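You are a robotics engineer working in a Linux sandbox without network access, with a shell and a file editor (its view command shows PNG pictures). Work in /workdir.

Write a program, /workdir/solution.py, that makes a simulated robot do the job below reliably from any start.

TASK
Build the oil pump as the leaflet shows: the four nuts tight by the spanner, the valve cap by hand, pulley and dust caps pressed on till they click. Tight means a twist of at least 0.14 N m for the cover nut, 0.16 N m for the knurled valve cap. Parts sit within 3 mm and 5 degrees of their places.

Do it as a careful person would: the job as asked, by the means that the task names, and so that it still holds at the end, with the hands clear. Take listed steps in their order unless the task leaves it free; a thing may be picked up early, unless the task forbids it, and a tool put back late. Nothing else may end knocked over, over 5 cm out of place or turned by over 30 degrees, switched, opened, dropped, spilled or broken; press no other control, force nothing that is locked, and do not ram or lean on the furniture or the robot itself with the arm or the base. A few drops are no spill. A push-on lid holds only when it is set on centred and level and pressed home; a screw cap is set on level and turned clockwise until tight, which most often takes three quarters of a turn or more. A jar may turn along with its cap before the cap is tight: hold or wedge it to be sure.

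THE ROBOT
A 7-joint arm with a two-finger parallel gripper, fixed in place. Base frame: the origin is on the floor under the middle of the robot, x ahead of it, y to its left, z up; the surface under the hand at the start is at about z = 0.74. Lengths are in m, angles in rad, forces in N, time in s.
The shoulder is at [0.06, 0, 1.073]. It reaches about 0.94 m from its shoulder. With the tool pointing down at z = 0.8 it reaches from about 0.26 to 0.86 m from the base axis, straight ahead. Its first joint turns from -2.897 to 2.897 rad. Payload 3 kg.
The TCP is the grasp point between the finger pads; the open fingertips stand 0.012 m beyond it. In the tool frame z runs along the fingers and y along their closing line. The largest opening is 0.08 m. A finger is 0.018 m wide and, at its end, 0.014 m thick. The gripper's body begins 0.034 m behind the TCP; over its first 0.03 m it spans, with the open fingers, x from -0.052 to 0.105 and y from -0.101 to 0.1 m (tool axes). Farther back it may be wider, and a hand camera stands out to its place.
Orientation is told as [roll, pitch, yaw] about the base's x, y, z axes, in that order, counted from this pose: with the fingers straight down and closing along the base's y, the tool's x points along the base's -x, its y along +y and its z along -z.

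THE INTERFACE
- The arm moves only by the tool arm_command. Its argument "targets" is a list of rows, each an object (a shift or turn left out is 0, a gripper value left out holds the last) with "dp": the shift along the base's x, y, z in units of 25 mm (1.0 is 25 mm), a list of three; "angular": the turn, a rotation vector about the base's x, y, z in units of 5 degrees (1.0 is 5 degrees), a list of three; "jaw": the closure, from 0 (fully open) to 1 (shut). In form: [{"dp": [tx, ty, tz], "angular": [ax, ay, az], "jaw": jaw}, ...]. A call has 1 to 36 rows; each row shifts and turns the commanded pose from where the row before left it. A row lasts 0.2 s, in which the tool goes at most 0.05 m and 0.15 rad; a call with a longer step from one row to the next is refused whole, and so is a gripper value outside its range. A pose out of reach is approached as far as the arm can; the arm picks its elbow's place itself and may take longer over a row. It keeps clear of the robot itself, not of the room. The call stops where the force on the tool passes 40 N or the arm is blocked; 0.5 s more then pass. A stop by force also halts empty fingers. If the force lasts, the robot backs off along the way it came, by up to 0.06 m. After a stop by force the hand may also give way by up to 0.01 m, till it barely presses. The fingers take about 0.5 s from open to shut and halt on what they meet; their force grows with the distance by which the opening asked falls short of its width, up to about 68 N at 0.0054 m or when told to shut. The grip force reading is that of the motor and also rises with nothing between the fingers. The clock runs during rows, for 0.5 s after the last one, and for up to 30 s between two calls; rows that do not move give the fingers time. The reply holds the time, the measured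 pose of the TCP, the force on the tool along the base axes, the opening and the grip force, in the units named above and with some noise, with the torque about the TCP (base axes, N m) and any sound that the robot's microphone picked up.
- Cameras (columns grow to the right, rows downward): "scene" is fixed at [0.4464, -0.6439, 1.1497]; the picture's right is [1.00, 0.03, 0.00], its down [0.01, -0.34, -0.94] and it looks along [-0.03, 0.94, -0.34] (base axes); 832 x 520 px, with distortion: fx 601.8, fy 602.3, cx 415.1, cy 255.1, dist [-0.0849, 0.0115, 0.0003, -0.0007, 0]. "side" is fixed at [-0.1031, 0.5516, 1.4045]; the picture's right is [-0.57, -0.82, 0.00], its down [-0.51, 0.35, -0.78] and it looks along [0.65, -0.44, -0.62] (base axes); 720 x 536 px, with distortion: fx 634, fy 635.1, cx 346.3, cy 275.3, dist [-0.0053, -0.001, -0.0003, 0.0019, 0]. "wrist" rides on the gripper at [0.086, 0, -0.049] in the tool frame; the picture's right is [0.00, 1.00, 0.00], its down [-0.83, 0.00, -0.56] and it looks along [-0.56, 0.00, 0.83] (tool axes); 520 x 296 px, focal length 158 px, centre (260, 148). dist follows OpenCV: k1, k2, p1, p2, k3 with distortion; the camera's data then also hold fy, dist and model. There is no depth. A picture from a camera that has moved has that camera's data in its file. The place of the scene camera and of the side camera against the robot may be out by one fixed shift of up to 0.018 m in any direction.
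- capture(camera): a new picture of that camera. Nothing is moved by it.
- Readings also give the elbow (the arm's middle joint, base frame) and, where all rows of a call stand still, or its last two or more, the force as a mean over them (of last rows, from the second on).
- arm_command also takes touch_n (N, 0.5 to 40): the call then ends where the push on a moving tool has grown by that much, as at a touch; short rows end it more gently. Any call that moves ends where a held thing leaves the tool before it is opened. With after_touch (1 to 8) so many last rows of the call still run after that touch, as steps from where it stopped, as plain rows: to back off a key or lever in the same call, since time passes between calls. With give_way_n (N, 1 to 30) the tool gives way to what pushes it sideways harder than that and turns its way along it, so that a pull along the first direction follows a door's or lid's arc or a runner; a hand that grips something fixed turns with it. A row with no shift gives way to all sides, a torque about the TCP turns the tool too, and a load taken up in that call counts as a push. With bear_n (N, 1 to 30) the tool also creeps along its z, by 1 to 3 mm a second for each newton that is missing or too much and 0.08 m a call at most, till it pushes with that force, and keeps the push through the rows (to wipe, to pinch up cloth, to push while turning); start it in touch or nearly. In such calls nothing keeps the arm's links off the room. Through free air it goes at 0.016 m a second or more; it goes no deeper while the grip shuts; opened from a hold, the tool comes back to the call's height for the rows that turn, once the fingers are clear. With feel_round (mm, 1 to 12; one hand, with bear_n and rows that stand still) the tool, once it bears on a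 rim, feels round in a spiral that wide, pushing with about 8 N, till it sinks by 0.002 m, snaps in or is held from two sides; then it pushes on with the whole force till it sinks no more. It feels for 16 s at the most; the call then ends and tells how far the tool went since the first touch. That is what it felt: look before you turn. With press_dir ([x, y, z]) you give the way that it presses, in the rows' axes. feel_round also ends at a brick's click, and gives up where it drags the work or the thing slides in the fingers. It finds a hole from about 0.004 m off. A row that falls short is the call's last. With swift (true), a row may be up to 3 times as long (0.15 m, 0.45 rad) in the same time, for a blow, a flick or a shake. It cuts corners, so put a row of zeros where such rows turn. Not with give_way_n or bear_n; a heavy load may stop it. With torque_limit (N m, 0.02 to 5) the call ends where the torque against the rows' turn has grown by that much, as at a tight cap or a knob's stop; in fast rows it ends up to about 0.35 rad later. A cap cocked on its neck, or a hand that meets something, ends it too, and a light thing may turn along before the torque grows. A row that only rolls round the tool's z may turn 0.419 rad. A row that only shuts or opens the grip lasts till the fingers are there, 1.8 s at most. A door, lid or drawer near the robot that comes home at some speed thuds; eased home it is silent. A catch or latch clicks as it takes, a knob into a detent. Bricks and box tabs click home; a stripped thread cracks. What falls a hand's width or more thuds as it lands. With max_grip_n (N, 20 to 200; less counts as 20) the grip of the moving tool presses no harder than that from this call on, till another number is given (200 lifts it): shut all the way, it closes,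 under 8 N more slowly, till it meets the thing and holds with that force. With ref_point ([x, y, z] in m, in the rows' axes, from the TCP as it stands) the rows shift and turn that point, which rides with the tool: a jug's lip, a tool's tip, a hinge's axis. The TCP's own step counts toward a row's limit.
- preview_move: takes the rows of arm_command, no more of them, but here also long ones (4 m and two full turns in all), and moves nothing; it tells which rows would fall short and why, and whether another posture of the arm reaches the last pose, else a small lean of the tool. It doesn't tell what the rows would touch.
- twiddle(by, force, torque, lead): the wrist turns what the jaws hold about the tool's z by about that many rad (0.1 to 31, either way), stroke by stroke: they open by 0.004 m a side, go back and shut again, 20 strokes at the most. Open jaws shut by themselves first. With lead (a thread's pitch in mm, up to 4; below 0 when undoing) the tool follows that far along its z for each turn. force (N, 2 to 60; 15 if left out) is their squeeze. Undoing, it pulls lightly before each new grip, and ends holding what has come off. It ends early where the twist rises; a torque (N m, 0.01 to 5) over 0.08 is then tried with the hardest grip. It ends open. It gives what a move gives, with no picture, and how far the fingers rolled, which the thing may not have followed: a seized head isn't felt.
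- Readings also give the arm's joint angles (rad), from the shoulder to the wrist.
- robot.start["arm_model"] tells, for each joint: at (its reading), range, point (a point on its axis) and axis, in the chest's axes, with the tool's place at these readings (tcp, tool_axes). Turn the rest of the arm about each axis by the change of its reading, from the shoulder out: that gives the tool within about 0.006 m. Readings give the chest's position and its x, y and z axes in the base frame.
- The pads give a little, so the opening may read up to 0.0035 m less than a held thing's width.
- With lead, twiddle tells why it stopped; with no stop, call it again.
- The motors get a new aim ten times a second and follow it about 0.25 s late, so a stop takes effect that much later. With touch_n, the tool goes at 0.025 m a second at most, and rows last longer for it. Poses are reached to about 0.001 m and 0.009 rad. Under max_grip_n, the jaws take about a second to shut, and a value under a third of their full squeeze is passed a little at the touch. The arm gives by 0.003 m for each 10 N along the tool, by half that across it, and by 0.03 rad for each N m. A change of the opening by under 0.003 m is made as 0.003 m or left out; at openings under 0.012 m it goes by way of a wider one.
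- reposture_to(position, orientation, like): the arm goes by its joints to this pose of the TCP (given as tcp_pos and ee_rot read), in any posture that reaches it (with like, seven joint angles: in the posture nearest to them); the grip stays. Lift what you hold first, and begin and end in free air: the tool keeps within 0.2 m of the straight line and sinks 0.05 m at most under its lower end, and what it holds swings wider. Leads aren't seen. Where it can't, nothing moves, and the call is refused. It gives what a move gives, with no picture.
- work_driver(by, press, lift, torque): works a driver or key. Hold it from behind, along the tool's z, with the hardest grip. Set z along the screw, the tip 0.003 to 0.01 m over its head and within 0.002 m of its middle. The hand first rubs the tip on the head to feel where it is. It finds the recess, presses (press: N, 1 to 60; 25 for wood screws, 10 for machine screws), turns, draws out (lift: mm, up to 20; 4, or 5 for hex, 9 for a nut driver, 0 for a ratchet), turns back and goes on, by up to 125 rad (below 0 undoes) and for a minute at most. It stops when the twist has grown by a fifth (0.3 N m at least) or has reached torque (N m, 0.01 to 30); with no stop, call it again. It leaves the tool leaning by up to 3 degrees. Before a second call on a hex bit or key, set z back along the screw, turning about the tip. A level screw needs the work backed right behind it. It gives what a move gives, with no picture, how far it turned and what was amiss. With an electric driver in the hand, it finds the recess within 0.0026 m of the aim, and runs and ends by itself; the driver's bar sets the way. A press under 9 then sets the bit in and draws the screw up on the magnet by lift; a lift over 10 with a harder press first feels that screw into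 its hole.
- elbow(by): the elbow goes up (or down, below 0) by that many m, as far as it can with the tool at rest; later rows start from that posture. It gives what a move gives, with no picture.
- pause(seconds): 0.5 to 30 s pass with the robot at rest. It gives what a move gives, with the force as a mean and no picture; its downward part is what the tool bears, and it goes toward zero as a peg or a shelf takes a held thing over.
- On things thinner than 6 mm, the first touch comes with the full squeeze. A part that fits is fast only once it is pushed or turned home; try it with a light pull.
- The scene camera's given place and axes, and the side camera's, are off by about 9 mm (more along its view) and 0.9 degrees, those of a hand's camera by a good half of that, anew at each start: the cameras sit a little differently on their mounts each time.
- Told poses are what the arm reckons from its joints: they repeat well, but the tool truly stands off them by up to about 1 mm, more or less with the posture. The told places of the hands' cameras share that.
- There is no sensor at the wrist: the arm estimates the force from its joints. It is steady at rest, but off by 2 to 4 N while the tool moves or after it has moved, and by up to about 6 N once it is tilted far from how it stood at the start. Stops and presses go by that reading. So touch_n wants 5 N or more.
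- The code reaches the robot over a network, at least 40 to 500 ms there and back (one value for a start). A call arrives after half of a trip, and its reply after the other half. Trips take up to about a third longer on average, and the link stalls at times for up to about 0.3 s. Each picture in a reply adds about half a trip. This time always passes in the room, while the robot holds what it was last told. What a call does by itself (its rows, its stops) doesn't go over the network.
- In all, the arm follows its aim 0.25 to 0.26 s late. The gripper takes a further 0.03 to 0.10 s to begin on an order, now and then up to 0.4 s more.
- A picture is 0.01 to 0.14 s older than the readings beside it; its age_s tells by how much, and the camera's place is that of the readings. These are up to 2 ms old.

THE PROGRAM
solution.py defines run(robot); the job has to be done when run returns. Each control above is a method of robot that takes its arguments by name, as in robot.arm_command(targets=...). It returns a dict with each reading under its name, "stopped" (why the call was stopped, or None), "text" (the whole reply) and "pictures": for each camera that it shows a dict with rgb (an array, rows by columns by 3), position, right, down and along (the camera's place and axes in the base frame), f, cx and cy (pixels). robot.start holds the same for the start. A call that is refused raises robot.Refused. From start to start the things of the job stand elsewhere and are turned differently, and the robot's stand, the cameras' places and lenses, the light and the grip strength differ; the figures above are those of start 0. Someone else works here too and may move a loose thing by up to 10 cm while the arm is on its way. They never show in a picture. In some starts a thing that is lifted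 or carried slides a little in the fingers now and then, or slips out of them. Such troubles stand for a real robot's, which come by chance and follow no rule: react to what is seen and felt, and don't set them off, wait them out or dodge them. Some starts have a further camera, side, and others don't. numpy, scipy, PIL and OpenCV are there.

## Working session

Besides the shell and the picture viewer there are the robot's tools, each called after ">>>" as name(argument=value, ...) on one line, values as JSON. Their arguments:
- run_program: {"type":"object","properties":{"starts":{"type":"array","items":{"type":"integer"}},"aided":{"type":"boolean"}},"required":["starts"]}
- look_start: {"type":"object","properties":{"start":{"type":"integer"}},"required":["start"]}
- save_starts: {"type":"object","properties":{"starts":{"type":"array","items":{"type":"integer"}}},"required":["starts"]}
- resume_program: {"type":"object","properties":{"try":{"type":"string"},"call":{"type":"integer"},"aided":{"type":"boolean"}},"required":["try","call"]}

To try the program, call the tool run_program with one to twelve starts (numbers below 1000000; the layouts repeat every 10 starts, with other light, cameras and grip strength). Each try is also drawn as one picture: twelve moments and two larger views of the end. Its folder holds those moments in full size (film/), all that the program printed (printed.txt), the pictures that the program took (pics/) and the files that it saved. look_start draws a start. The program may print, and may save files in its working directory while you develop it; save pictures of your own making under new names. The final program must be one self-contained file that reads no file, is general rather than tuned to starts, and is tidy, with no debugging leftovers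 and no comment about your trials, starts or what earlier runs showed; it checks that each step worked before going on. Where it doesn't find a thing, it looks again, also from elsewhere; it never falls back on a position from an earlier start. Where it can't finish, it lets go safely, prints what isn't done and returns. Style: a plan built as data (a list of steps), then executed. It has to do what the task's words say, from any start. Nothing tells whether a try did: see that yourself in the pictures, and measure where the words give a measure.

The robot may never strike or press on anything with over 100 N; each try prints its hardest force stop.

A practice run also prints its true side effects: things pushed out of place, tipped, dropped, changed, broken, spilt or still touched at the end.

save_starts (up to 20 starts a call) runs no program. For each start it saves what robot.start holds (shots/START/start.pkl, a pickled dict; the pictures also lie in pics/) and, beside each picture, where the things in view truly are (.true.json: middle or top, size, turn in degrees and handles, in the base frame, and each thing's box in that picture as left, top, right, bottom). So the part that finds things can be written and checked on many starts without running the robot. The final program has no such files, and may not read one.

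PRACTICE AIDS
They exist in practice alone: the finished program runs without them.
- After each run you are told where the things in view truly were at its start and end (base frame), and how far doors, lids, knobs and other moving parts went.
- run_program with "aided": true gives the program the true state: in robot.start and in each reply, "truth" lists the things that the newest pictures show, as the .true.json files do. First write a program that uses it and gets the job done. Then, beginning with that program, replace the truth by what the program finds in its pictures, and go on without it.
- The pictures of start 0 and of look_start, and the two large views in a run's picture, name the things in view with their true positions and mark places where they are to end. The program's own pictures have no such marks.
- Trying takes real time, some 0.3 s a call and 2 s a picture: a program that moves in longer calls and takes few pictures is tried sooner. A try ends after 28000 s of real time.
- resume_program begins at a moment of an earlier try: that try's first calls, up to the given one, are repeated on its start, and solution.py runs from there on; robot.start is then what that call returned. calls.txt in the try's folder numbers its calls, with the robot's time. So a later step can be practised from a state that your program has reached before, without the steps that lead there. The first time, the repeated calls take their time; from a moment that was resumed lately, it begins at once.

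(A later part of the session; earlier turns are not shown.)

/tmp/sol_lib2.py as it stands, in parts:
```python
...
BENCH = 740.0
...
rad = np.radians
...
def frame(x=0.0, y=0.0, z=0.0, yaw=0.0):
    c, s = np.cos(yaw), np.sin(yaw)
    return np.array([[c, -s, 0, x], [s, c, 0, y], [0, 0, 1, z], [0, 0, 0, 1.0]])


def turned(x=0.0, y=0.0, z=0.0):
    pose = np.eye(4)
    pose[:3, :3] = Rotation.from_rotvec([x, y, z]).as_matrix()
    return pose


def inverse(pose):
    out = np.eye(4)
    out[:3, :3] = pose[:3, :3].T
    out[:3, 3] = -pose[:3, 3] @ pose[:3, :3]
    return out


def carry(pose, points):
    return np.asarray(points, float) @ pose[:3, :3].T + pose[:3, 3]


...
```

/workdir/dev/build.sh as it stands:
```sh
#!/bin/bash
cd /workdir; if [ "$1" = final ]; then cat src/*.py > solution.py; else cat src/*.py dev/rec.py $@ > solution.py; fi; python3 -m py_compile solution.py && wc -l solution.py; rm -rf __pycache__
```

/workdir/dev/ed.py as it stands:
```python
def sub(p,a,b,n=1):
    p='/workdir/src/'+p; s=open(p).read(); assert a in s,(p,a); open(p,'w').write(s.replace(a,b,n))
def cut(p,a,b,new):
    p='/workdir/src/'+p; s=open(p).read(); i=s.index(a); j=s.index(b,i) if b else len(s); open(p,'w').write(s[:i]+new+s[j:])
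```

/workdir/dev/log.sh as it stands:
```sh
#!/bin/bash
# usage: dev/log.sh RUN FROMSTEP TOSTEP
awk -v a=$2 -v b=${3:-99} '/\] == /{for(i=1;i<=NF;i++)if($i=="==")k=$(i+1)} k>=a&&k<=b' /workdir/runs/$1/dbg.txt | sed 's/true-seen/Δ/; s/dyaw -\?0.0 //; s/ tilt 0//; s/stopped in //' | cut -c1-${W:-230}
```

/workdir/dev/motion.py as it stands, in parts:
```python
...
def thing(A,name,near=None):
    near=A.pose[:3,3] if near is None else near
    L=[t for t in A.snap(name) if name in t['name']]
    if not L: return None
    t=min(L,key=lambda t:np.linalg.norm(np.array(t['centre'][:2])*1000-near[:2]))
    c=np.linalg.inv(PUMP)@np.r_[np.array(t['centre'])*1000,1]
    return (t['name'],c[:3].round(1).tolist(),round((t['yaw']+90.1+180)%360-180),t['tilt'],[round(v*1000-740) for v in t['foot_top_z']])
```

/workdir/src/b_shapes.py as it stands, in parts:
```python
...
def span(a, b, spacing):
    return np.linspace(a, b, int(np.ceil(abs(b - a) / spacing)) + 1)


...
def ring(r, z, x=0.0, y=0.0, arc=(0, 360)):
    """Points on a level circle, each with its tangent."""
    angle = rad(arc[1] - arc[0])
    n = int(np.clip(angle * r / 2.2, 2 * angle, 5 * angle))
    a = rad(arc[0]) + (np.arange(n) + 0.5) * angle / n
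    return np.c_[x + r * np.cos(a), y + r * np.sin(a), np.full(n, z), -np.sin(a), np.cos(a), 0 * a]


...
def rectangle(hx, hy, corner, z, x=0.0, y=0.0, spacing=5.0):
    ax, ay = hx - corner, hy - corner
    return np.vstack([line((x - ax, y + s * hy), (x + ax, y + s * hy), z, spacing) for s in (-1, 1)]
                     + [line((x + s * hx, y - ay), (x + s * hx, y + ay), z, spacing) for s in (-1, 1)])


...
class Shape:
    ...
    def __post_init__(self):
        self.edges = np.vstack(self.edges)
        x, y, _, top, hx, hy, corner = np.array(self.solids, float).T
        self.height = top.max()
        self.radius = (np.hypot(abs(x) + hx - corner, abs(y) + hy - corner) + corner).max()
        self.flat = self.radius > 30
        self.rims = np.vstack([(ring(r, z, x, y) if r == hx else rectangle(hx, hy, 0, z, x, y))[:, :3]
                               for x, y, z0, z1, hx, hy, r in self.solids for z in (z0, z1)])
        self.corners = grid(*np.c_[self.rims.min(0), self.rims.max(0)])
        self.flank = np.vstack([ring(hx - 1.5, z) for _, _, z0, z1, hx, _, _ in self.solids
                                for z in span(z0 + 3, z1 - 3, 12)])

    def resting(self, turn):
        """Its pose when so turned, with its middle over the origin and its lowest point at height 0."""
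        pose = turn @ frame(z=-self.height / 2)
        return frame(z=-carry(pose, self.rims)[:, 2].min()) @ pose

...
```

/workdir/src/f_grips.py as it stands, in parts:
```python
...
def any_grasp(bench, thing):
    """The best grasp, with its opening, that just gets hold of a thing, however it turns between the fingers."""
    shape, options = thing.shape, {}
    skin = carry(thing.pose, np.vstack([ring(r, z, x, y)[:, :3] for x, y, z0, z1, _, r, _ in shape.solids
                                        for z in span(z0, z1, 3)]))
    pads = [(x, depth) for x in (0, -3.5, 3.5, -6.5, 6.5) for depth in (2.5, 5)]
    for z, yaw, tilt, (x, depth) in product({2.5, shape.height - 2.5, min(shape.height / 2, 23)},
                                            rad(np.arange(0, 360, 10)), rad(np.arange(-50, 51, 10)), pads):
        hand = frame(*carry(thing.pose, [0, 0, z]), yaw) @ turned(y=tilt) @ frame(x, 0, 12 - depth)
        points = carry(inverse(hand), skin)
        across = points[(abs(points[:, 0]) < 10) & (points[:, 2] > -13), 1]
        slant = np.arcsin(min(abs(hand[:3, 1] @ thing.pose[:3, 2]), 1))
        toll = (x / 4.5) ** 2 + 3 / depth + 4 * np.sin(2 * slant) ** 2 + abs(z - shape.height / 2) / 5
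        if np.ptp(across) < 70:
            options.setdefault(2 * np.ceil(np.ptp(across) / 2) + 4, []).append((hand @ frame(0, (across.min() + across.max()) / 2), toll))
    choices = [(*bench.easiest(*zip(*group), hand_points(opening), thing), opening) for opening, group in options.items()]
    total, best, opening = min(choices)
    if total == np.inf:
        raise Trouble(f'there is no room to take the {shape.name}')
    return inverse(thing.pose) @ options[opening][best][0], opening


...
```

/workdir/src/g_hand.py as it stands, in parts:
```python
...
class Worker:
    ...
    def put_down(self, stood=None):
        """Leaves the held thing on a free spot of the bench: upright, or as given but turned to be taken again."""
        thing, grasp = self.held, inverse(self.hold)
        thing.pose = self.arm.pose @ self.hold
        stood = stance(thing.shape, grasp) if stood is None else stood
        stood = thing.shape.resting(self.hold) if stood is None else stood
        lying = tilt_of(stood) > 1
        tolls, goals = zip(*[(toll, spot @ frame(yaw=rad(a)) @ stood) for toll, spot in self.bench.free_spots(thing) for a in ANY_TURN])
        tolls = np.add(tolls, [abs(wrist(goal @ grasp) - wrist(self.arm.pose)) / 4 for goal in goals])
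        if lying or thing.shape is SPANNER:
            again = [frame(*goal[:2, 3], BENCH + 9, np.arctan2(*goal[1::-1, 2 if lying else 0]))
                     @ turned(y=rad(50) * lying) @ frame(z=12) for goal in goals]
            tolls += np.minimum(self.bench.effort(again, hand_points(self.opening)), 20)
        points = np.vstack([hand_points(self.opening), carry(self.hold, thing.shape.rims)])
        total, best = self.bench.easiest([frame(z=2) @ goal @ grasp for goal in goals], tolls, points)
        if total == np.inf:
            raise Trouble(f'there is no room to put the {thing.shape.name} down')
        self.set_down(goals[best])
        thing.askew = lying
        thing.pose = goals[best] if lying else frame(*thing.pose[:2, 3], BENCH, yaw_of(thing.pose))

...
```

```bash
cd /workdir; tail -22 /tmp/dry_dbg.txt | cut -c1-200
```

```text
[1240 t1673] SPANNER ON
1.00 1.00 1.00 [1246 t1682] == 17 tighten a nut (-42, -19) cpu 27 real 17
[1247 t1687]    stop: the held thing left the tool   z114.6 [0, 0, 0] w0.0
[1247 t1687] dbg sight_nut AttributeError("'NoneType' object has no attribute 'pose'")
[1247 t1687] dbg fit_spanner TypeError("'NoneType' object is not subscriptable")
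[1247 t1687] PRINT tighten a nut: the part has slipped out of the fingers
[1266 t1704] searched (-38.2,60.0,102.0|-169.9) missing [] last ('spanner', '(-0.9,89.9,0.0|-176.9)', 1.0) cpu 27
[1268 t1706] visit spanner 1 (-0.9,89.9,0.0|-176.9) 1.00 
[1268 t1706] grasp None
[1268 t1706] PRINT ^^^^^^^^^^^^^
  File "/tmp/dry_src.py", line 979, in any_grasp
    if np.ptp(across) < 70:
       ~~~~~~^^^^^^^^
    return _methods._ptp(a, axis=axis, out=out, **kwargs)
           ~~~~~~~~~~~~~^^^^^^^^^^^^^^^^^^^^^^^^^^^^^^^^^
    umr_maximum(a, axis, None, out, keepdims),
    ~~~~~~~~~~~^^^^^^^^^^^^^^^^^^^^^^^^^^^^^^
ValueError: zero-size array to reduction operation maximum which has no identity

[1268 t1706] end real 17 MB 126
```

```bash
cd /workdir; python3 - <<'E'
import sys; sys.path.insert(0,'dev')
from ed import *
cut('b_shapes.py','        self.rims = np.vstack(','        self.corners','''        self.rims, self.skin = self.girths(999), self.girths(3)
''')
sub('b_shapes.py','''    def resting(self, turn):''','''    def girths(self, spacing):
        """Points round its solids, at levels that far apart at the most."""
        return np.vstack([(ring(r, z, x, y) if r == hx else rectangle(hx, hy, 0, z, x, y))[:, :3]
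                          for x, y, z0, z1, hx, hy, r in self.solids for z in span(z0, z1, spacing)])

    def resting(self, turn):''')
cut('f_grips.py','    shape, options = thing.shape, {}','    choices = ','''    shape, options, skin = thing.shape, {}, carry(thing.pose, thing.shape.skin)
    spots = [(0, 0, z) for z in {2.5, shape.height - 2.5, min(shape.height / 2, 23)}]
    if shape.flat:
        spots = [(k * shape.radius, 0, shape.height / 2) for k in (0, -0.4, 0.4, -0.7)]
    pads = [(x, depth) for x in (0, -3.5, 3.5, -6.5, 6.5) for depth in (2.5, 5)]
    for spot, yaw, tilt, (x, depth) in product(carry(thing.pose, spots), rad(np.arange(0, 360, 10)),
                                               rad(np.arange(-50, 51, 10)), pads):
        hand = frame(*spot, yaw) @ turned(y=tilt) @ frame(x, 0, 12 - depth)
        points = carry(inverse(hand), skin)
        across = points[(abs(points[:, 0]) < 10) & (points[:, 2] > -13), 1]
        if len(across) and np.ptp(across) < 70:
            slant = np.arcsin(min(abs(hand[:3, 1] @ thing.pose[:3, 2]), 1))
            toll = ((x / 4.5) ** 2 + 3 / depth + 4 * np.sin(2 * slant) ** 2 + np.ptp(across) / 5
                    + np.linalg.norm(spot - thing.middle) / 5)
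            hand = hand @ frame(0, (across.min() + across.max()) / 2)
            options.setdefault(2 * np.ceil(np.ptp(across) / 2) + 4, []).append((hand, toll))
''')
cut('g_hand.py','''            again = [frame(''','''            tolls += np.minimum''','''            again = [frame(*carry(goal, [0, 0, thing.shape.height])[:2], BENCH + 9, np.arctan2(*goal[1::-1, 2]) + np.pi)
                     @ turned(y=rad(-20)) @ frame(z=12) if lying else goal @ frame(z=14) for goal in goals]
''')
E
for s in "13 2" "15 3" ; do timeout 280 python3 dev/dry.py $s 2>&1 | tail -4 & done; wait;  for s in "17 4" "14 5" ; do timeout 280 python3 dev/dry.py $s 2>&1 | tail -4 & done; wait
```

```text
run down a nut: there is no room to take the nut
run down a nut: there is no room to take the nut
not done: run down a nut
world 13 time 1012 calls 765 cpu 42
press on a dust cap: the part has slipped out of the fingers
press on a dust cap: the part has slipped out of the fingers
the pump is built
world 15 time 2714 calls 2005 cpu 57
set in a dowel: there is no room to take the dowel
set in a dowel: there is no room to take the dowel
not done: set in a dowel
world 14 time 223 calls 182 cpu 32
set in a dowel: there is no good hold on the dowel
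set in a dowel: there is no good hold on the dowel
not done: set in a dowel
world 17 time 607 calls 497 cpu 46
```

```bash
cd /workdir; dev/build.sh dev/inject.py
```

```text
1827 solution.py
```

>>> run_program(starts=[43,44,45,47,48,49,500,502], aided=true)

```text
start 43: the program ran to its end; ended at 157 s after 103 calls; force stops 0; side effects: none; picture: runs/047_start43/film.png
truly, at the start (base frame, m): bronze bush middle [0.724, 0.442, 0.763], turned -91.0 degrees; dowel pin middle [0.463, 0.045, 0.765], turned -92.0 degrees; bronze bush middle [0.496, 0.221, 0.749], turned 92.0 degrees; dowel pin middle [0.461, -0.007, 0.765], turned -92.0 degrees; shaft seal middle [0.687, 0.284, 0.745], turned 22.0 degrees; gear chamber middle [0.503, 0.533, 0.764], turned -91.0 degrees; copper gasket middle [0.603, 0.531, 0.767], turned -91.0 degrees; pump cover middle [0.708, 0.529, 0.764], turned -91.0 degrees; long-shaft gear middle [0.506, 0.272, 0.779], turned -73.0 degrees; short-shaft gear middle [0.395, 0.182, 0.763], turned -58.0 degrees; valve piston middle [0.441, 0.268, 0.748], turned -139.0 degrees; valve spring middle [0.773, -0.024, 0.751], turned 66.0 degrees; cover nut middle [0.444, 0.233, 0.745], turned 113.0 degrees; cover nut middle [0.511, -0.01, 0.759], turned -92.0 degrees; cover nut middle [0.563, 0.04, 0.759], turned -92.0 degrees; cover nut middle [0.561, -0.012, 0.759], turned -92.0 degrees
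truly, at the end (base frame, m): bronze bush middle [0.724, 0.442, 0.763], turned -91.0 degrees; dowel pin middle [0.463, 0.045, 0.765], turned -92.0 degrees; bronze bush middle [0.585, 0.259, 0.771], turned 153.0 degrees; dowel pin middle [0.461, -0.007, 0.765], turned -92.0 degrees; shaft seal middle [0.687, 0.284, 0.745], turned 22.0 degrees; gear chamber middle [0.503, 0.533, 0.764], turned -91.0 degrees; copper gasket middle [0.603, 0.531, 0.767], turned -91.0 degrees; pump cover middle [0.708, 0.529, 0.764], turned -91.0 degrees; long-shaft gear middle [0.506, 0.272, 0.779], turned -73.0 degrees; short-shaft gear middle [0.395, 0.182, 0.763], turned -58.0 degrees; valve piston middle [0.441, 0.268, 0.748], turned -139.0 degrees; valve spring middle [0.773, -0.024, 0.751], turned 66.0 degrees; cover nut middle [0.444, 0.233, 0.745], turned 113.0 degrees; cover nut middle [0.511, -0.01, 0.759], turned -92.0 degrees; cover nut middle [0.563, 0.04, 0.759], turned -92.0 degrees; cover nut middle [0.561, -0.012, 0.759], turned -92.0 degrees
set in a bush: the bush is not in its place
set in a bush: there is no room to take the bush
set in a bush: there is no room to take the bush
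set in a bush: there is no room to take the bush
not done: set in a bush

start 44: the program ran to its end; ended at 1956 s after 1220 calls; force stops 0; side effects: none; picture: runs/047_start44/film.png
truly, at the start (base frame, m): bronze bush middle [0.255, 0.436, 0.749], turned -83.0 degrees; dowel pin middle [0.332, 0.33, 0.765], turned -53.0 degrees; bronze bush middle [0.108, 0.412, 0.749], turned 50.0 degrees; dowel pin middle [0.363, 0.288, 0.765], turned -53.0 degrees; shaft seal middle [0.371, 0.545, 0.745], turned -152.0 degrees; gear chamber middle [-0.046, 0.66, 0.764], turned -50.0 degrees; copper gasket middle [0.03, 0.725, 0.767], turned -50.0 degrees; pump cover middle [0.11, 0.793, 0.764], turned -49.0 degrees; long-shaft gear middle [0.172, 0.45, 0.779], turned 105.0 degrees; short-shaft gear middle [0.079, 0.622, 0.767], turned -50.0 degrees; valve piston middle [0.292, 0.634, 0.748], turned 5.0 degrees; valve spring middle [0.403, 0.629, 0.751], turned 117.0 degrees; cover nut middle [0.176, 0.38, 0.745], turned -99.0 degrees; cover nut middle [0.403, 0.318, 0.759], turned -53.0 degrees; cover nut middle [0.412, 0.39, 0.759], turned -53.0 degrees; cover nut middle [0.443, 0.348, 0.759], turned -53.0 degrees
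truly, at the end (base frame, m): bronze bush middle [0.266, 0.562, 0.771], turned 5.0 degrees; dowel pin middle [0.247, 0.581, 0.789], turned -98.0 degrees; bronze bush middle [0.287, 0.54, 0.771], turned 21.0 degrees; dowel pin middle [0.306, 0.521, 0.789], turned -98.0 degrees; shaft seal middle [0.266, 0.562, 0.823], turned 105.0 degrees; gear chamber middle [0.276, 0.551, 0.79], turned -45.0 degrees; copper gasket middle [0.276, 0.551, 0.801], turned -45.0 degrees; pump cover middle [0.276, 0.552, 0.812], turned -45.0 degrees; long-shaft gear middle [0.266, 0.562, 0.806], turned 105.0 degrees; short-shaft gear middle [0.287, 0.541, 0.79], turned -60.0 degrees; valve piston middle [0.335, 0.493, 0.768], turned -115.0 degrees; valve spring middle [0.334, 0.493, 0.787], turned -151.0 degrees; cover nut middle [0.32, 0.535, 0.819], turned -118.0 degrees; cover nut middle [0.293, 0.508, 0.819], turned -117.0 degrees; cover nut middle [0.233, 0.567, 0.819], turned -2.0 degrees; cover nut middle [0.26, 0.594, 0.819], turned -77.0 degrees
set on the cover: the part has slipped out of the fingers
the pump is built

start 45: the program ran to its end; ended at 2295 s after 1252 calls; force stops 0; side effects: none; picture: runs/047_start45/film.png
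truly, at the start (base frame, m): bronze bush middle [0.152, 0.77, 0.763], turned -48.0 degrees; dowel pin middle [0.316, 0.336, 0.765], turned -37.0 degrees; bronze bush middle [0.162, 0.572, 0.759], turned -88.0 degrees; dowel pin middle [0.358, 0.304, 0.765], turned -37.0 degrees; shaft seal middle [0.361, 0.678, 0.745], turned 26.0 degrees; gear chamber middle [-0.072, 0.687, 0.764], turned -48.0 degrees; copper gasket middle [0.003, 0.754, 0.767], turned -48.0 degrees; pump cover middle [0.081, 0.823, 0.764], turned -48.0 degrees; long-shaft gear middle [0.307, 0.621, 0.779], turned 53.0 degrees; short-shaft gear middle [0.16, 0.449, 0.763], turned -35.0 degrees; valve piston middle [0.19, 0.399, 0.748], turned 80.0 degrees; valve spring middle [0.086, 0.5, 0.751], turned 56.0 degrees; cover nut middle [0.347, 0.376, 0.759], turned -37.0 degrees; cover nut middle [0.388, 0.344, 0.759], turned -37.0 degrees; cover nut middle [0.277, 0.512, 0.755], turned -53.0 degrees; cover nut middle [0.418, 0.384, 0.759], turned -37.0 degrees
truly, at the end (base frame, m): bronze bush middle [0.251, 0.576, 0.771], turned -49.0 degrees; dowel pin middle [0.211, 0.616, 0.789], turned -94.0 degrees; bronze bush middle [0.23, 0.597, 0.771], turned -120.0 degrees; dowel pin middle [0.271, 0.556, 0.789], turned -85.0 degrees; shaft seal middle [0.23, 0.597, 0.823], turned 41.0 degrees; gear chamber middle [0.241, 0.586, 0.79], turned -45.0 degrees; copper gasket middle [0.241, 0.587, 0.801], turned -45.0 degrees; pump cover middle [0.241, 0.586, 0.812], turned -46.0 degrees; long-shaft gear middle [0.23, 0.597, 0.806], turned 60.0 degrees; short-shaft gear middle [0.251, 0.576, 0.79], turned -45.0 degrees; valve piston middle [0.3, 0.528, 0.768], turned 70.0 degrees; valve spring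 middle [0.299, 0.528, 0.787], turned 27.0 degrees; cover nut middle [0.198, 0.602, 0.819], turned 15.0 degrees; cover nut middle [0.257, 0.543, 0.819], turned -89.0 degrees; cover nut middle [0.284, 0.57, 0.819], turned -57.0 degrees; cover nut middle [0.225, 0.629, 0.819], turned -67.0 degrees
run down a nut: the part has slipped out of the fingers
set in the shaft seal: the seal is not in its place
the pump is built

start 47: the program ran to its end; ended at 1764 s after 1209 calls; force stops 0; side effects: none; picture: runs/047_start47/film.png
truly, at the start (base frame, m): bronze bush middle [0.27, 0.743, 0.763], turned -43.0 degrees; dowel pin middle [0.397, 0.235, 0.765], turned -32.0 degrees; bronze bush middle [0.243, 0.513, 0.759], turned -160.0 degrees; dowel pin middle [0.441, 0.208, 0.765], turned -32.0 degrees; shaft seal middle [0.257, 0.335, 0.745], turned -35.0 degrees; gear chamber middle [0.163, 0.424, 0.75], turned 17.0 degrees; copper gasket middle [0.123, 0.712, 0.767], turned -43.0 degrees; pump cover middle [0.194, 0.789, 0.764], turned -43.0 degrees; long-shaft gear middle [0.132, 0.561, 0.783], turned -43.0 degrees; short-shaft gear middle [0.31, 0.378, 0.763], turned 168.0 degrees; valve piston middle [0.483, 0.588, 0.748], turned 61.0 degrees; valve spring middle [0.378, 0.594, 0.751], turned -134.0 degrees; cover nut middle [0.423, 0.278, 0.759], turned -32.0 degrees; cover nut middle [0.467, 0.25, 0.759], turned -32.0 degrees; cover nut middle [0.363, 0.416, 0.755], turned 29.0 degrees; cover nut middle [0.494, 0.292, 0.759], turned -32.0 degrees
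truly, at the end (base frame, m): bronze bush middle [0.322, 0.505, 0.771], turned -29.0 degrees; dowel pin middle [0.282, 0.545, 0.789], turned -63.0 degrees; bronze bush middle [0.301, 0.526, 0.771], turned -128.0 degrees; dowel pin middle [0.341, 0.486, 0.789], turned -62.0 degrees; shaft seal middle [0.301, 0.526, 0.823], turned -20.0 degrees; gear chamber middle [0.311, 0.516, 0.79], turned -45.0 degrees; copper gasket middle [0.311, 0.516, 0.801], turned -45.0 degrees; pump cover middle [0.312, 0.515, 0.812], turned -45.0 degrees; long-shaft gear middle [0.301, 0.526, 0.806], turned -55.0 degrees; short-shaft gear middle [0.323, 0.505, 0.79], turned -166.0 degrees; valve piston middle [0.37, 0.457, 0.768], turned 90.0 degrees; valve spring middle [0.369, 0.457, 0.787], turned 125.0 degrees; cover nut middle [0.269, 0.532, 0.819], turned 68.0 degrees; cover nut middle [0.328, 0.472, 0.819], turned -43.0 degrees; cover nut middle [0.355, 0.499, 0.819], turned 43.0 degrees; cover nut middle [0.296, 0.559, 0.819], turned -19.0 degrees
move parts out of the corners of the pump: the fingers met something on their way to the bush
set in the shaft seal: the seal is not in its place
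the pump is built

start 48: the program ran to its end; ended at 611 s after 416 calls; force stops 0; side effects: none; picture: runs/047_start48/film.png
truly, at the start (base frame, m): bronze bush middle [-0.001, 0.44, 0.749], turned 105.0 degrees; dowel pin middle [0.304, 0.306, 0.765], turned -46.0 degrees; bronze bush middle [0.308, 0.495, 0.759], turned 64.0 degrees; dowel pin middle [0.34, 0.269, 0.765], turned -46.0 degrees; shaft seal middle [0.21, 0.357, 0.745], turned 126.0 degrees; gear chamber middle [-0.052, 0.65, 0.764], turned -43.0 degrees; copper gasket middle [0.016, 0.723, 0.767], turned -43.0 degrees; pump cover middle [0.088, 0.799, 0.764], turned -43.0 degrees; long-shaft gear middle [0.185, 0.457, 0.779], turned -79.0 degrees; short-shaft gear middle [0.275, 0.59, 0.763], turned 28.0 degrees; valve piston middle [0.13, 0.387, 0.748], turned -134.0 degrees; valve spring middle [0.313, 0.621, 0.751], turned -31.0 degrees; cover nut middle [0.154, 0.354, 0.745], turned -91.0 degrees; cover nut middle [0.377, 0.303, 0.759], turned -46.0 degrees; cover nut middle [0.248, 0.447, 0.755], turned -85.0 degrees; cover nut middle [0.413, 0.338, 0.759], turned -46.0 degrees
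truly, at the end (base frame, m): bronze bush middle [0.252, 0.505, 0.771], turned 90.0 degrees; dowel pin middle [0.212, 0.545, 0.789], turned -92.0 degrees; dowel pin middle [0.271, 0.486, 0.789], turned -91.0 degrees; shaft seal middle [0.21, 0.357, 0.745], turned 126.0 degrees; gear chamber middle [0.241, 0.516, 0.79], turned -45.0 degrees; copper gasket middle [0.016, 0.723, 0.767], turned -43.0 degrees; pump cover middle [0.088, 0.799, 0.764], turned -43.0 degrees; long-shaft gear middle [0.231, 0.526, 0.806], turned -75.0 degrees; short-shaft gear middle [0.293, 0.701, 0.757], turned -10.0 degrees; valve piston middle [0.13, 0.387, 0.748], turned -134.0 degrees; valve spring middle [0.313, 0.621, 0.751], turned -31.0 degrees; cover nut middle [0.154, 0.354, 0.745], turned -91.0 degrees; cover nut middle [0.377, 0.303, 0.759], turned -46.0 degrees; cover nut middle [0.095, 0.447, 0.745], turned -69.0 degrees; cover nut middle [0.413, 0.338, 0.759], turned -46.0 degrees; knurled valve cap middle [0.489, 0.403, 0.762], turned -46.0 degrees
the short gear has left its place
set in the short gear: the fingers did not close well on the short gear
set in the short gear: the fingers did not close well on the short gear
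set in the short gear: the fingers did not close well on the short gear
the short gear has left its place
the short gear has left its place
the short gear has left its place
set in the short gear: no short gear is to be seen
not done: set in the short gear

start 49: the program ran to its end; ended at 2106 s after 1243 calls; force stops 0; side effects: none; picture: runs/047_start49/film.png
truly, at the start (base frame, m): bronze bush middle [0.687, 0.3, 0.749], turned 175.0 degrees; dowel pin middle [0.406, 0.088, 0.765], turned -91.0 degrees; bronze bush middle [0.389, 0.233, 0.749], turned -171.0 degrees; dowel pin middle [0.405, 0.036, 0.765], turned -91.0 degrees; shaft seal middle [0.665, 0.148, 0.745], turned -20.0 degrees; gear chamber middle [0.415, 0.583, 0.764], turned -90.0 degrees; copper gasket middle [0.515, 0.583, 0.767], turned -90.0 degrees; pump cover middle [0.62, 0.583, 0.764], turned -90.0 degrees; long-shaft gear middle [0.414, 0.373, 0.779], turned 52.0 degrees; short-shaft gear middle [0.639, 0.333, 0.763], turned 90.0 degrees; valve piston middle [0.602, 0.258, 0.748], turned -141.0 degrees; valve spring middle [0.629, 0.193, 0.751], turned -175.0 degrees; cover nut middle [0.456, 0.087, 0.759], turned -91.0 degrees; cover nut middle [0.455, 0.035, 0.759], turned -91.0 degrees; cover nut middle [0.51, 0.218, 0.755], turned -34.0 degrees; cover nut middle [0.505, 0.034, 0.759], turned -91.0 degrees
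truly, at the end (base frame, m): bronze bush middle [0.535, 0.309, 0.771], turned -109.0 degrees; dowel pin middle [0.535, 0.336, 0.789], turned -151.0 degrees; bronze bush middle [0.536, 0.279, 0.771], turned -159.0 degrees; dowel pin middle [0.535, 0.252, 0.789], turned -135.0 degrees; shaft seal middle [0.536, 0.309, 0.823], turned 23.0 degrees; gear chamber middle [0.536, 0.294, 0.79], turned -90.0 degrees; copper gasket middle [0.535, 0.294, 0.801], turned -90.0 degrees; pump cover middle [0.535, 0.295, 0.812], turned -90.0 degrees; long-shaft gear middle [0.535, 0.309, 0.806], turned 30.0 degrees; short-shaft gear middle [0.535, 0.279, 0.79], turned 45.0 degrees; valve piston middle [0.535, 0.212, 0.768], turned 115.0 degrees; valve spring middle [0.534, 0.212, 0.787], turned -115.0 degrees; cover nut middle [0.516, 0.336, 0.819], turned -42.0 degrees; cover nut middle [0.516, 0.252, 0.819], turned -130.0 degrees; cover nut middle [0.554, 0.252, 0.819], turned -89.0 degrees; cover nut middle [0.554, 0.336, 0.819], turned -117.0 degrees
set in a bush: the bush is not in its place
set in the shaft seal: the seal is not in its place
the pump is built

start 500: the program ran to its end; ended at 2099 s after 1445 calls; force stops 0; side effects: none; picture: runs/047_start500/film.png
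truly, at the start (base frame, m): bronze bush middle [0.61, 0.187, 0.749], turned 179.0 degrees; dowel pin middle [0.356, -0.103, 0.765], turned -85.0 degrees; bronze bush middle [0.646, 0.154, 0.749], turned -109.0 degrees; dowel pin middle [0.361, -0.155, 0.765], turned -85.0 degrees; shaft seal middle [0.582, -0.002, 0.745], turned -87.0 degrees; gear chamber middle [0.353, 0.446, 0.764], turned -96.0 degrees; copper gasket middle [0.452, 0.436, 0.767], turned -96.0 degrees; pump cover middle [0.557, 0.426, 0.764], turned -96.0 degrees; long-shaft gear middle [0.404, 0.104, 0.779], turned -151.0 degrees; short-shaft gear middle [0.325, 0.126, 0.763], turned 132.0 degrees; valve piston middle [0.359, 0.238, 0.748], turned -173.0 degrees; valve spring middle [0.51, -0.141, 0.765], turned -85.0 degrees; cover nut middle [0.406, -0.099, 0.759], turned -85.0 degrees; cover nut middle [0.411, -0.15, 0.759], turned -85.0 degrees; cover nut middle [0.462, 0.058, 0.755], turned 43.0 degrees; cover nut middle [0.46, -0.146, 0.759], turned -85.0 degrees
truly, at the end (base frame, m): bronze bush middle [0.485, 0.158, 0.771], turned -164.0 degrees; dowel pin middle [0.422, 0.071, 0.754], turned 151.0 degrees; bronze bush middle [0.485, 0.129, 0.771], turned -105.0 degrees; dowel pin middle [0.361, -0.155, 0.765], turned -85.0 degrees; shaft seal middle [0.485, 0.159, 0.823], turned -16.0 degrees; gear chamber middle [0.485, 0.145, 0.79], turned -90.0 degrees; copper gasket middle [0.484, 0.144, 0.801], turned -90.0 degrees; pump cover middle [0.485, 0.144, 0.812], turned -90.0 degrees; long-shaft gear middle [0.485, 0.158, 0.806], turned -60.0 degrees; short-shaft gear middle [0.485, 0.129, 0.79], turned 134.0 degrees; valve piston middle [0.694, -0.021, 0.746], turned -49.0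 degrees; valve spring middle [0.527, 0.087, 0.755], turned 78.0 degrees; cover nut middle [0.504, 0.102, 0.82], turned 158.0 degrees; cover nut middle [0.411, -0.15, 0.759], turned -85.0 degrees; cover nut middle [0.478, 0.011, 0.747], turned -22.0 degrees; cover nut middle [0.461, -0.146, 0.759], turned -85.0 degrees
set in a bush: the part has slipped out of the fingers
set in a bush: the part has slipped out of the fingers
set in a dowel: the part has slipped out of the fingers
set in a dowel: there is no room to take the dowel
set in a dowel: there is no room to take the dowel
FAILED 4
set in a dowel: there is no room to take the dowel
set in a dowel: there is no room to take the dowel
set in a dowel: there is no room to take the dowel
FAILED 5
set on the chamber: the part has slipped out of the fingers
set in the long gear: the part has slipped out of the fingers
set in the short gear: the part has slipped out of the fingers
lay on the gasket: the part has slipped out of the fingers
set on the cover: the part has slipped out of the fingers
run down a nut: the part has slipped out of the fingers
the nut has left its place
the nut has left its place
put the spanner back: the part has slipped out of the fingers
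the spanner has left its place
put the spanner back: the arm was stopped on its way: out of reach, approached as far as the arm can
put the spanner back: the arm was stopped on its way: out of reach, approached as far as the arm can
FAILED 20
set in the piston: the part has slipped out of the fingers
set in the spring: the part has slipped out of the fingers
set in the spring: no spring is to be seen
set in the spring: no spring is to be seen
FAILED 22
screw on the valve cap: the part has slipped out of the fingers
the nut has left its place
set in the shaft seal: things have been moved
set in the shaft seal: the part has slipped out of the fingers
the nut has left its place
press on the pulley: things have been moved
press on the pulley: the part has slipped out of the fingers
press on a dust cap: the part has slipped out of the fingers
press on a dust cap: the fingers met something on their way to the dust cap
press on a dust cap: the fingers met something on their way to the dust cap
FAILED 26
press on a dust cap: the fingers met something on their way to the dust cap
press on a dust cap: the part has slipped out of the fingers
press on a dust cap: the dust cap did not click
FAILED 27
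the pump is built

start 502: the program ran to its end; ended at 2258 s after 1431 calls; force stops 3, the hardest at 40 N; side effects: pump idler gear on the floor; picture: runs/047_start502/film.png
truly, at the start (base frame, m): bronze bush middle [0.623, 0.42, 0.763], turned -89.0 degrees; dowel pin middle [0.358, 0.016, 0.765], turned -88.0 degrees; bronze bush middle [0.415, 0.245, 0.749], turned 75.0 degrees; dowel pin middle [0.36, -0.036, 0.765], turned -88.0 degrees; shaft seal middle [0.418, 0.089, 0.745], turned 160.0 degrees; gear chamber middle [0.399, 0.505, 0.764], turned -89.0 degrees; copper gasket middle [0.499, 0.506, 0.767], turned -89.0 degrees; pump cover middle [0.604, 0.507, 0.764], turned -89.0 degrees; long-shaft gear middle [0.594, 0.231, 0.779], turned 73.0 degrees; short-shaft gear middle [0.338, 0.225, 0.763], turned 140.0 degrees; valve piston middle [0.705, 0.212, 0.748], turned 122.0 degrees; valve spring middle [0.357, 0.11, 0.751], turned -161.0 degrees; cover nut middle [0.396, 0.161, 0.745], turned 112.0 degrees; cover nut middle [0.41, -0.034, 0.759], turned -88.0 degrees; cover nut middle [0.535, 0.138, 0.755], turned -107.0 degrees; cover nut middle [0.46, -0.032, 0.759], turned -88.0 degrees
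truly, at the end (base frame, m): bronze bush middle [0.535, 0.229, 0.771], turned -101.0 degrees; dowel pin middle [0.535, 0.286, 0.789], turned 31.0 degrees; bronze bush middle [0.535, 0.259, 0.771], turned 165.0 degrees; dowel pin middle [0.535, 0.202, 0.789], turned -166.0 degrees; shaft seal middle [0.534, 0.259, 0.805], turned 178.0 degrees; gear chamber middle [0.535, 0.244, 0.79], turned -89.0 degrees; copper gasket middle [0.535, 0.244, 0.801], turned -90.0 degrees; pump cover middle [0.584, 0.394, 0.764], turned -79.0 degrees; long-shaft gear middle [0.535, 0.259, 0.806], turned 126.0 degrees; short-shaft gear middle [0.011, 0.315, 0.019], turned 59.0 degrees; valve piston middle [0.66, 0.205, 0.746], turned 69.0 degrees; valve spring middle [0.534, 0.162, 0.771], turned -133.0 degrees; cover nut middle [0.554, 0.202, 0.82], turned -67.0 degrees; cover nut middle [0.41, -0.034, 0.759], turned -88.0 degrees; cover nut middle [0.623, 0.106, 0.745], turned -119.0 degrees; cover nut middle [0.46, -0.032, 0.759], turned -88.0 degrees
set in a bush: the part has slipped out of the fingers
set in a bush: the part has slipped out of the fingers
set in a dowel: the part has slipped out of the fingers
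set in a dowel: the part has slipped out of the fingers
set on the chamber: the part has slipped out of the fingers
set in the long gear: the part has slipped out of the fingers
set in the short gear: the part has slipped out of the fingers
set in the short gear: the fingers did not close well on the short gear
set in the short gear: the fingers did not close well on the short gear
FAILED 8
lay on the gasket: the part has slipped out of the fingers
set on the cover: the part has slipped out of the fingers
set on the cover: the fingers met something on their way to the cover
the cover has left its place
set on the cover: the fingers met something on their way to the cover
FAILED 10
the short gear has left its place
run down a nut: the part has slipped out of the fingers
the short gear has left its place
put the spanner back: the part has slipped out of the fingers
put the spanner back: the fingers did not close well on the spanner
the spanner has left its place
the spanner has left its place
put the spanner back: the fingers did not close well on the spanner
FAILED 20
set in the piston: the part has slipped out of the fingers
the piston has left its place
the piston has left its place
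set in the piston: things have been moved
set in the piston: the fingers did not close well on the piston
FAILED 21
set in the spring: the part has slipped out of the fingers
set in the spring: the spring is not in its place
set in the spring: no spring is to be seen
FAILED 22
screw on the valve cap: the part has slipped out of the fingers
screw on the valve cap: the valve cap does not take the thread
screw on the valve cap: the valve cap does not take the thread
FAILED 23
set in the shaft seal: the part has slipped out of the fingers
set in the shaft seal: the seal is not in its place
set in the shaft seal: no seal is to be seen
FAILED 24
press on the pulley: the part has slipped out of the fingers
press on a dust cap: the part has slipped out of the fingers
press on a dust cap: the part has slipped out of the fingers
press on a dust cap: there is no room to take the dust cap
press on a dust cap: there is no room to take the dust cap
FAILED 27
the pump is built
```

```bash
cd /workdir; W=200 dev/log.sh 047_start43 0; W=220 dev/log.sh 047_start47 21
```

```text
[0 t0] == 0 look round (0, 0) cpu 0 real 0
[66 t72] == 1 move parts out of the corners of the pump (0, 0) cpu 45 real 174
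[66 t72] == 2 set in a bush (-15, 0) cpu 45 real 175
[68 t105] visit bush 1 (23.2,-89.2,0.0|-0.0) 1.16 Δ [-0.3, 1.3, 0.0]
[68 t105] grasp (23.2,-89.2,24.5|120.0) -> (-15.0,0.0,55.5|180.0)
[75 t114] took (23.2,-89.1,0.0|-0.0) 1.06 Δ [-0.4, 1.3, 0.0] hand (23.3,-89.1,40.8|120.1) hold (-0.1,0.0,-25.0|-120.0) w16.4
[77 t117] hold seen [0.8, -0.1, 0.1] [-0.1, 0.5, 0.0] 1.05 TRUE in hand [1.3, 0.6, -0.3] w16.4 
[79 t120] lowered True (-15.3,-0.2,31.3|60.2) [-0.7  0.5  0.6]
[85 t128] seated False (-15.3,0.1,19.8|60.1|-1.9,2.1) 1.09 Δ [-1.2, 0.9, 2.2]
[85 t128] PRINT set in a bush: the bush is not in its place
[90 t133] seated False (-15.4,-0.4,19.9|60.0|-2.1,3.2) 1.11 Δ [-0.8, 0.9, 2.1]
[96 t138] visit bush 3 (-15.2,-0.7,22.0|60.0) 1.08 Δ [0.0, 1.1, 0.0]
[96 t138] grasp None
[96 t138] PRINT set in a bush: there is no room to take the bush
[99 t145] visit bush 1 (-14.8,-0.4,22.0|60.0) 1.14 Δ [-0.3, 1.5, 0.0]
[99 t145] grasp None
[99 t145] PRINT set in a bush: there is no room to take the bush
[102 t152] visit bush 1 (-15.1,-0.5,22.0|60.0) 1.14 Δ [-0.1, 1.2, 0.0]
[102 t152] grasp None
[102 t152] PRINT set in a bush: there is no room to take the bush
[102 t152] PRINT not done: set in a bush
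[103 t157] end real 243 MB 308
[984 t1428] == 21 set in the piston (81.7, 0) cpu 43 real 1574
[986 t1432] visit piston 1 (70.3,172.1,0.0|0.0) 1.17 Δ [-0.3, 0.4, 0.0]
[986 t1432] grasp (70.3,172.1,21.0|120.0) -> (81.7,0.0,66.5|150.0)
[993 t1440] took (70.3,172.2,0.0|0.0) 0.97 Δ [-0.4, 0.3, 0.0] hand (70.4,171.8,37.0|119.9) hold (0.6,0.0,-20.7|-120.0) w10.4
[995 t1443] hold seen [-0.1, -0.0, -0.1] [0.0, 7.3, -0.0] 0.86 TRUE in hand [-0.7, 0.7, -0.6] w10.4 
[997 t1446] lowered True (81.4,0.1,45.7|30.2|0.4,0.1) [ 1.1 -1.8  0.5]
[1003 t1453] seated True (81.7,0.0,20.0|30.2) 0.86 Δ [0.3, -0.8, 0.0]
[1003 t1453] == 22 set in the spring (81.7, 0) cpu 43 real 1588
[1005 t1455] visit spring 1 (-9.5,101.5,0.0|0.0) 1.25 Δ [1.0, -0.0, -0.5]
[1005 t1455] grasp (-9.5,101.5,27.0|-120.0) -> (81.7,0.0,67.0|150.0)
[1012 t1466] took (-9.5,101.4,0.0|0.0) 1.00 Δ [1.1, 0.0, -0.5] hand (-9.9,101.3,42.8|-120.1) hold (-0.6,0.0,-27.5|120.0) w10.8
[1014 t1471] hold seen [-7.9, -0.1, -2.7] [0.0, 5.4, -0.0] 0.73 TRUE in hand [-0.7, 0.3, 1.6] w10.8 
[1018 t1476] lowered True (81.6,-0.4,40.3|-89.6) [ 0.3 -0.5  0.5]
[1024 t1483] seated True (81.7,0.0,36.0|-89.6) 1.13 Δ [-0.7, -0.8, -0.5]
[1024 t1483] == 23 screw on the valve cap (81.7, 0) cpu 44 real 1604
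[1026 t1486] visit valve cap 1 (268.8,69.1,14.0|0.0) 1.22 
[1026 t1486] grasp (268.8,69.1,29.0|120.0) -> (81.7,0.0,65.5|-165.0)
[1034 t1495] took (269.4,69.9,14.0|0.0) 1.08  hand (269.5,69.4,45.1|120.2) hold (0.5,0.0,-14.8|-120.0) w25.4
[1036 t1499] hold seen [-0.2, -0.0, 0.4] [0.0, 1.0, 0.0] 1.23  w25.4 
[1041 t1506]    stop: row 12: touch   z65.3 [1.4, -2.0, 1.1] w25.4
[1043 t1509]    stop: row 3: touch   z65.1 [1.1, -2.8, -1.2] w25.4
[1046 t1512] window [212. 149.]
[1102 t1614]    stop: row 5: the torque grew by the amount asked   z63.2 [0.6, -1.0, 0.5] w25.7
[1104 t1616] wound True
[1108 t1622] seated True (81.7,0.0,46.0|94.5) 1.32 
[1108 t1622] == 24 set in the shaft seal (-15, 0) cpu 44 real 1703
[1110 t1624] visit seal 1 (88.6,-167.2,0.0|0.0) 1.09 Δ [0.6, 0.4, 0.0]
[1110 t1624] grasp (88.6,-167.2,16.0|150.0) -> (-15.0,-0.0,96.0|165.0)
[1118 t1633] took (88.6,-167.1,0.0|0.0) 1.11 Δ [0.5, 0.3, 0.0] hand (88.8,-167.5,32.2|149.8|-0.0,0.3) hold (-0.2,0.0,-15.9|-150.0) w20.5
[1120 t1637] hold seen [2.0, 0.1, -0.6] [-0.1, 0.5, 0.0] 0.73 TRUE in hand [0.4, 0.1, 0.3] w20.5 
[1123 t1642]    stop: row 11: touch   z103.5 [0.0, -3.3, 1.1] w20.5
[1124 t1645]    stop: row 3: it sank and bears again, or is held from two sides   z94.8 [1.0, -2.3, 0.9] w20.5
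[1124 t1645] lowered True (-15.2,-0.4,78.9|14.9|-0.0,0.2) [ 0.25 -4.63  6.3 ]
[1130 t1651] seated False (-13.3,-0.3,80.6|14.7|-3.3,-8.1) 1.18 Δ [-0.9, 0.7, -2.5]
[1130 t1651] PRINT set in the shaft seal: the seal is not in its place
[1135 t1655] seated True (-15.0,-0.0,78.0|14.7) 1.13 Δ [-0.3, -0.2, 0.0]
[1135 t1655] == 25 press on the pulley (-15, 0) cpu 45 real 1734
[1137 t1658] visit pulley 1 (-164.8,59.4,14.0|0.0) 1.12 
[1137 t1658] grasp (-164.8,59.4,28.5|165.0) -> (-15.0,-0.0,104.5|150.0)
[1144 t1666] took (-165.3,59.8,14.0|0.0) 1.07  hand (-164.9,60.0,44.2|165.2) hold (-0.4,0.0,-14.5|-165.0) w42.7
[1146 t1670] hold seen [0.7, -0.0, -0.4] [0.1, -1.7, 0.0] 1.06  w42.7 
[1150 t1677]    stop: row 13: touch   z105.3 [0.6, -1.7, -0.1] w42.7
[1150 t1677] lowered True (-15.3,0.2,90.8|-15.2) [ 0.6 -1.7 -0.1]
[1153 t1684]    stop:  snap  z104.0 [-1.4, -5.8, 18.1] w42.7
[1159 t1690] seated True (-15.0,-0.0,90.0|-15.1) 1.05 
[1159 t1690] == 26 press on a dust cap (22, -50.2) cpu 45 real 1760
[1163 t1695] visit dust cap 1 (113.2,95.4,0.0|0.0) 1.10 
[1163 t1695] grasp (113.2,95.4,17.0|-135.0|-0.0,-22.0) -> (22.0,-50.2,46.0|90.0|-0.0,-22.0)
[1171 t1708] took (112.9,95.6,0.0|0.0) 0.99  hand (113.1,95.8,32.6|-135.1|0.1,-22.1) hold (-6.1,0.0,-15.8|135.0|15.6,-15.6) w16.9
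[1173 t1714] hold seen [4.2, -0.0, -3.0] [0.0, -10.5, -0.0] 0.57  w16.9 
[1176 t1718] lowered True (22.2,-49.7,30.2|-135.2|-0.2,-0.2) [ 1.4 -1.7  3.2]
[1177 t1720]    stop:  snap  z45.7 [0.6, -2.3, 9.1] w16.9
[1183 t1727] seated True (22.0,-50.2,29.0|-134.8) 1.05 
[1183 t1727] == 27 press on a dust cap (-22, -50.2) cpu 46 real 1782
[1187 t1733] visit dust cap 1 (252.5,119.7,14.0|0.0) 1.10 
[1187 t1733] grasp (252.5,119.7,31.0|120.0|-0.0,-22.0) -> (-22.0,-50.2,46.0|90.0|-0.0,-22.0)
[1194 t1741] took (252.4,120.0,14.0|0.0) 1.04  hand (252.1,119.4,46.4|119.9|-0.2,-21.9) hold (-6.8,0.0,-15.6|-120.0|-19.1,-11.0) w16.9
[1196 t1747] hold seen [1.5, -0.0, -1.5] [0.0, -9.4, -0.0] 0.78  w16.9 
[1201 t1754] lowered True (-21.9,-49.5,30.6|-30.2) [ 2.6 -2.   4.8]
[1202 t1756]    stop:  snap  z46.5 [4.0, -2.3, 7.3] w16.9
[1208 t1763] seated True (-22.0,-50.2,29.0|-30.2) 1.05 
[1208 t1763] PRINT the pump is built
[1209 t1764] end real 1802 MB 309
```

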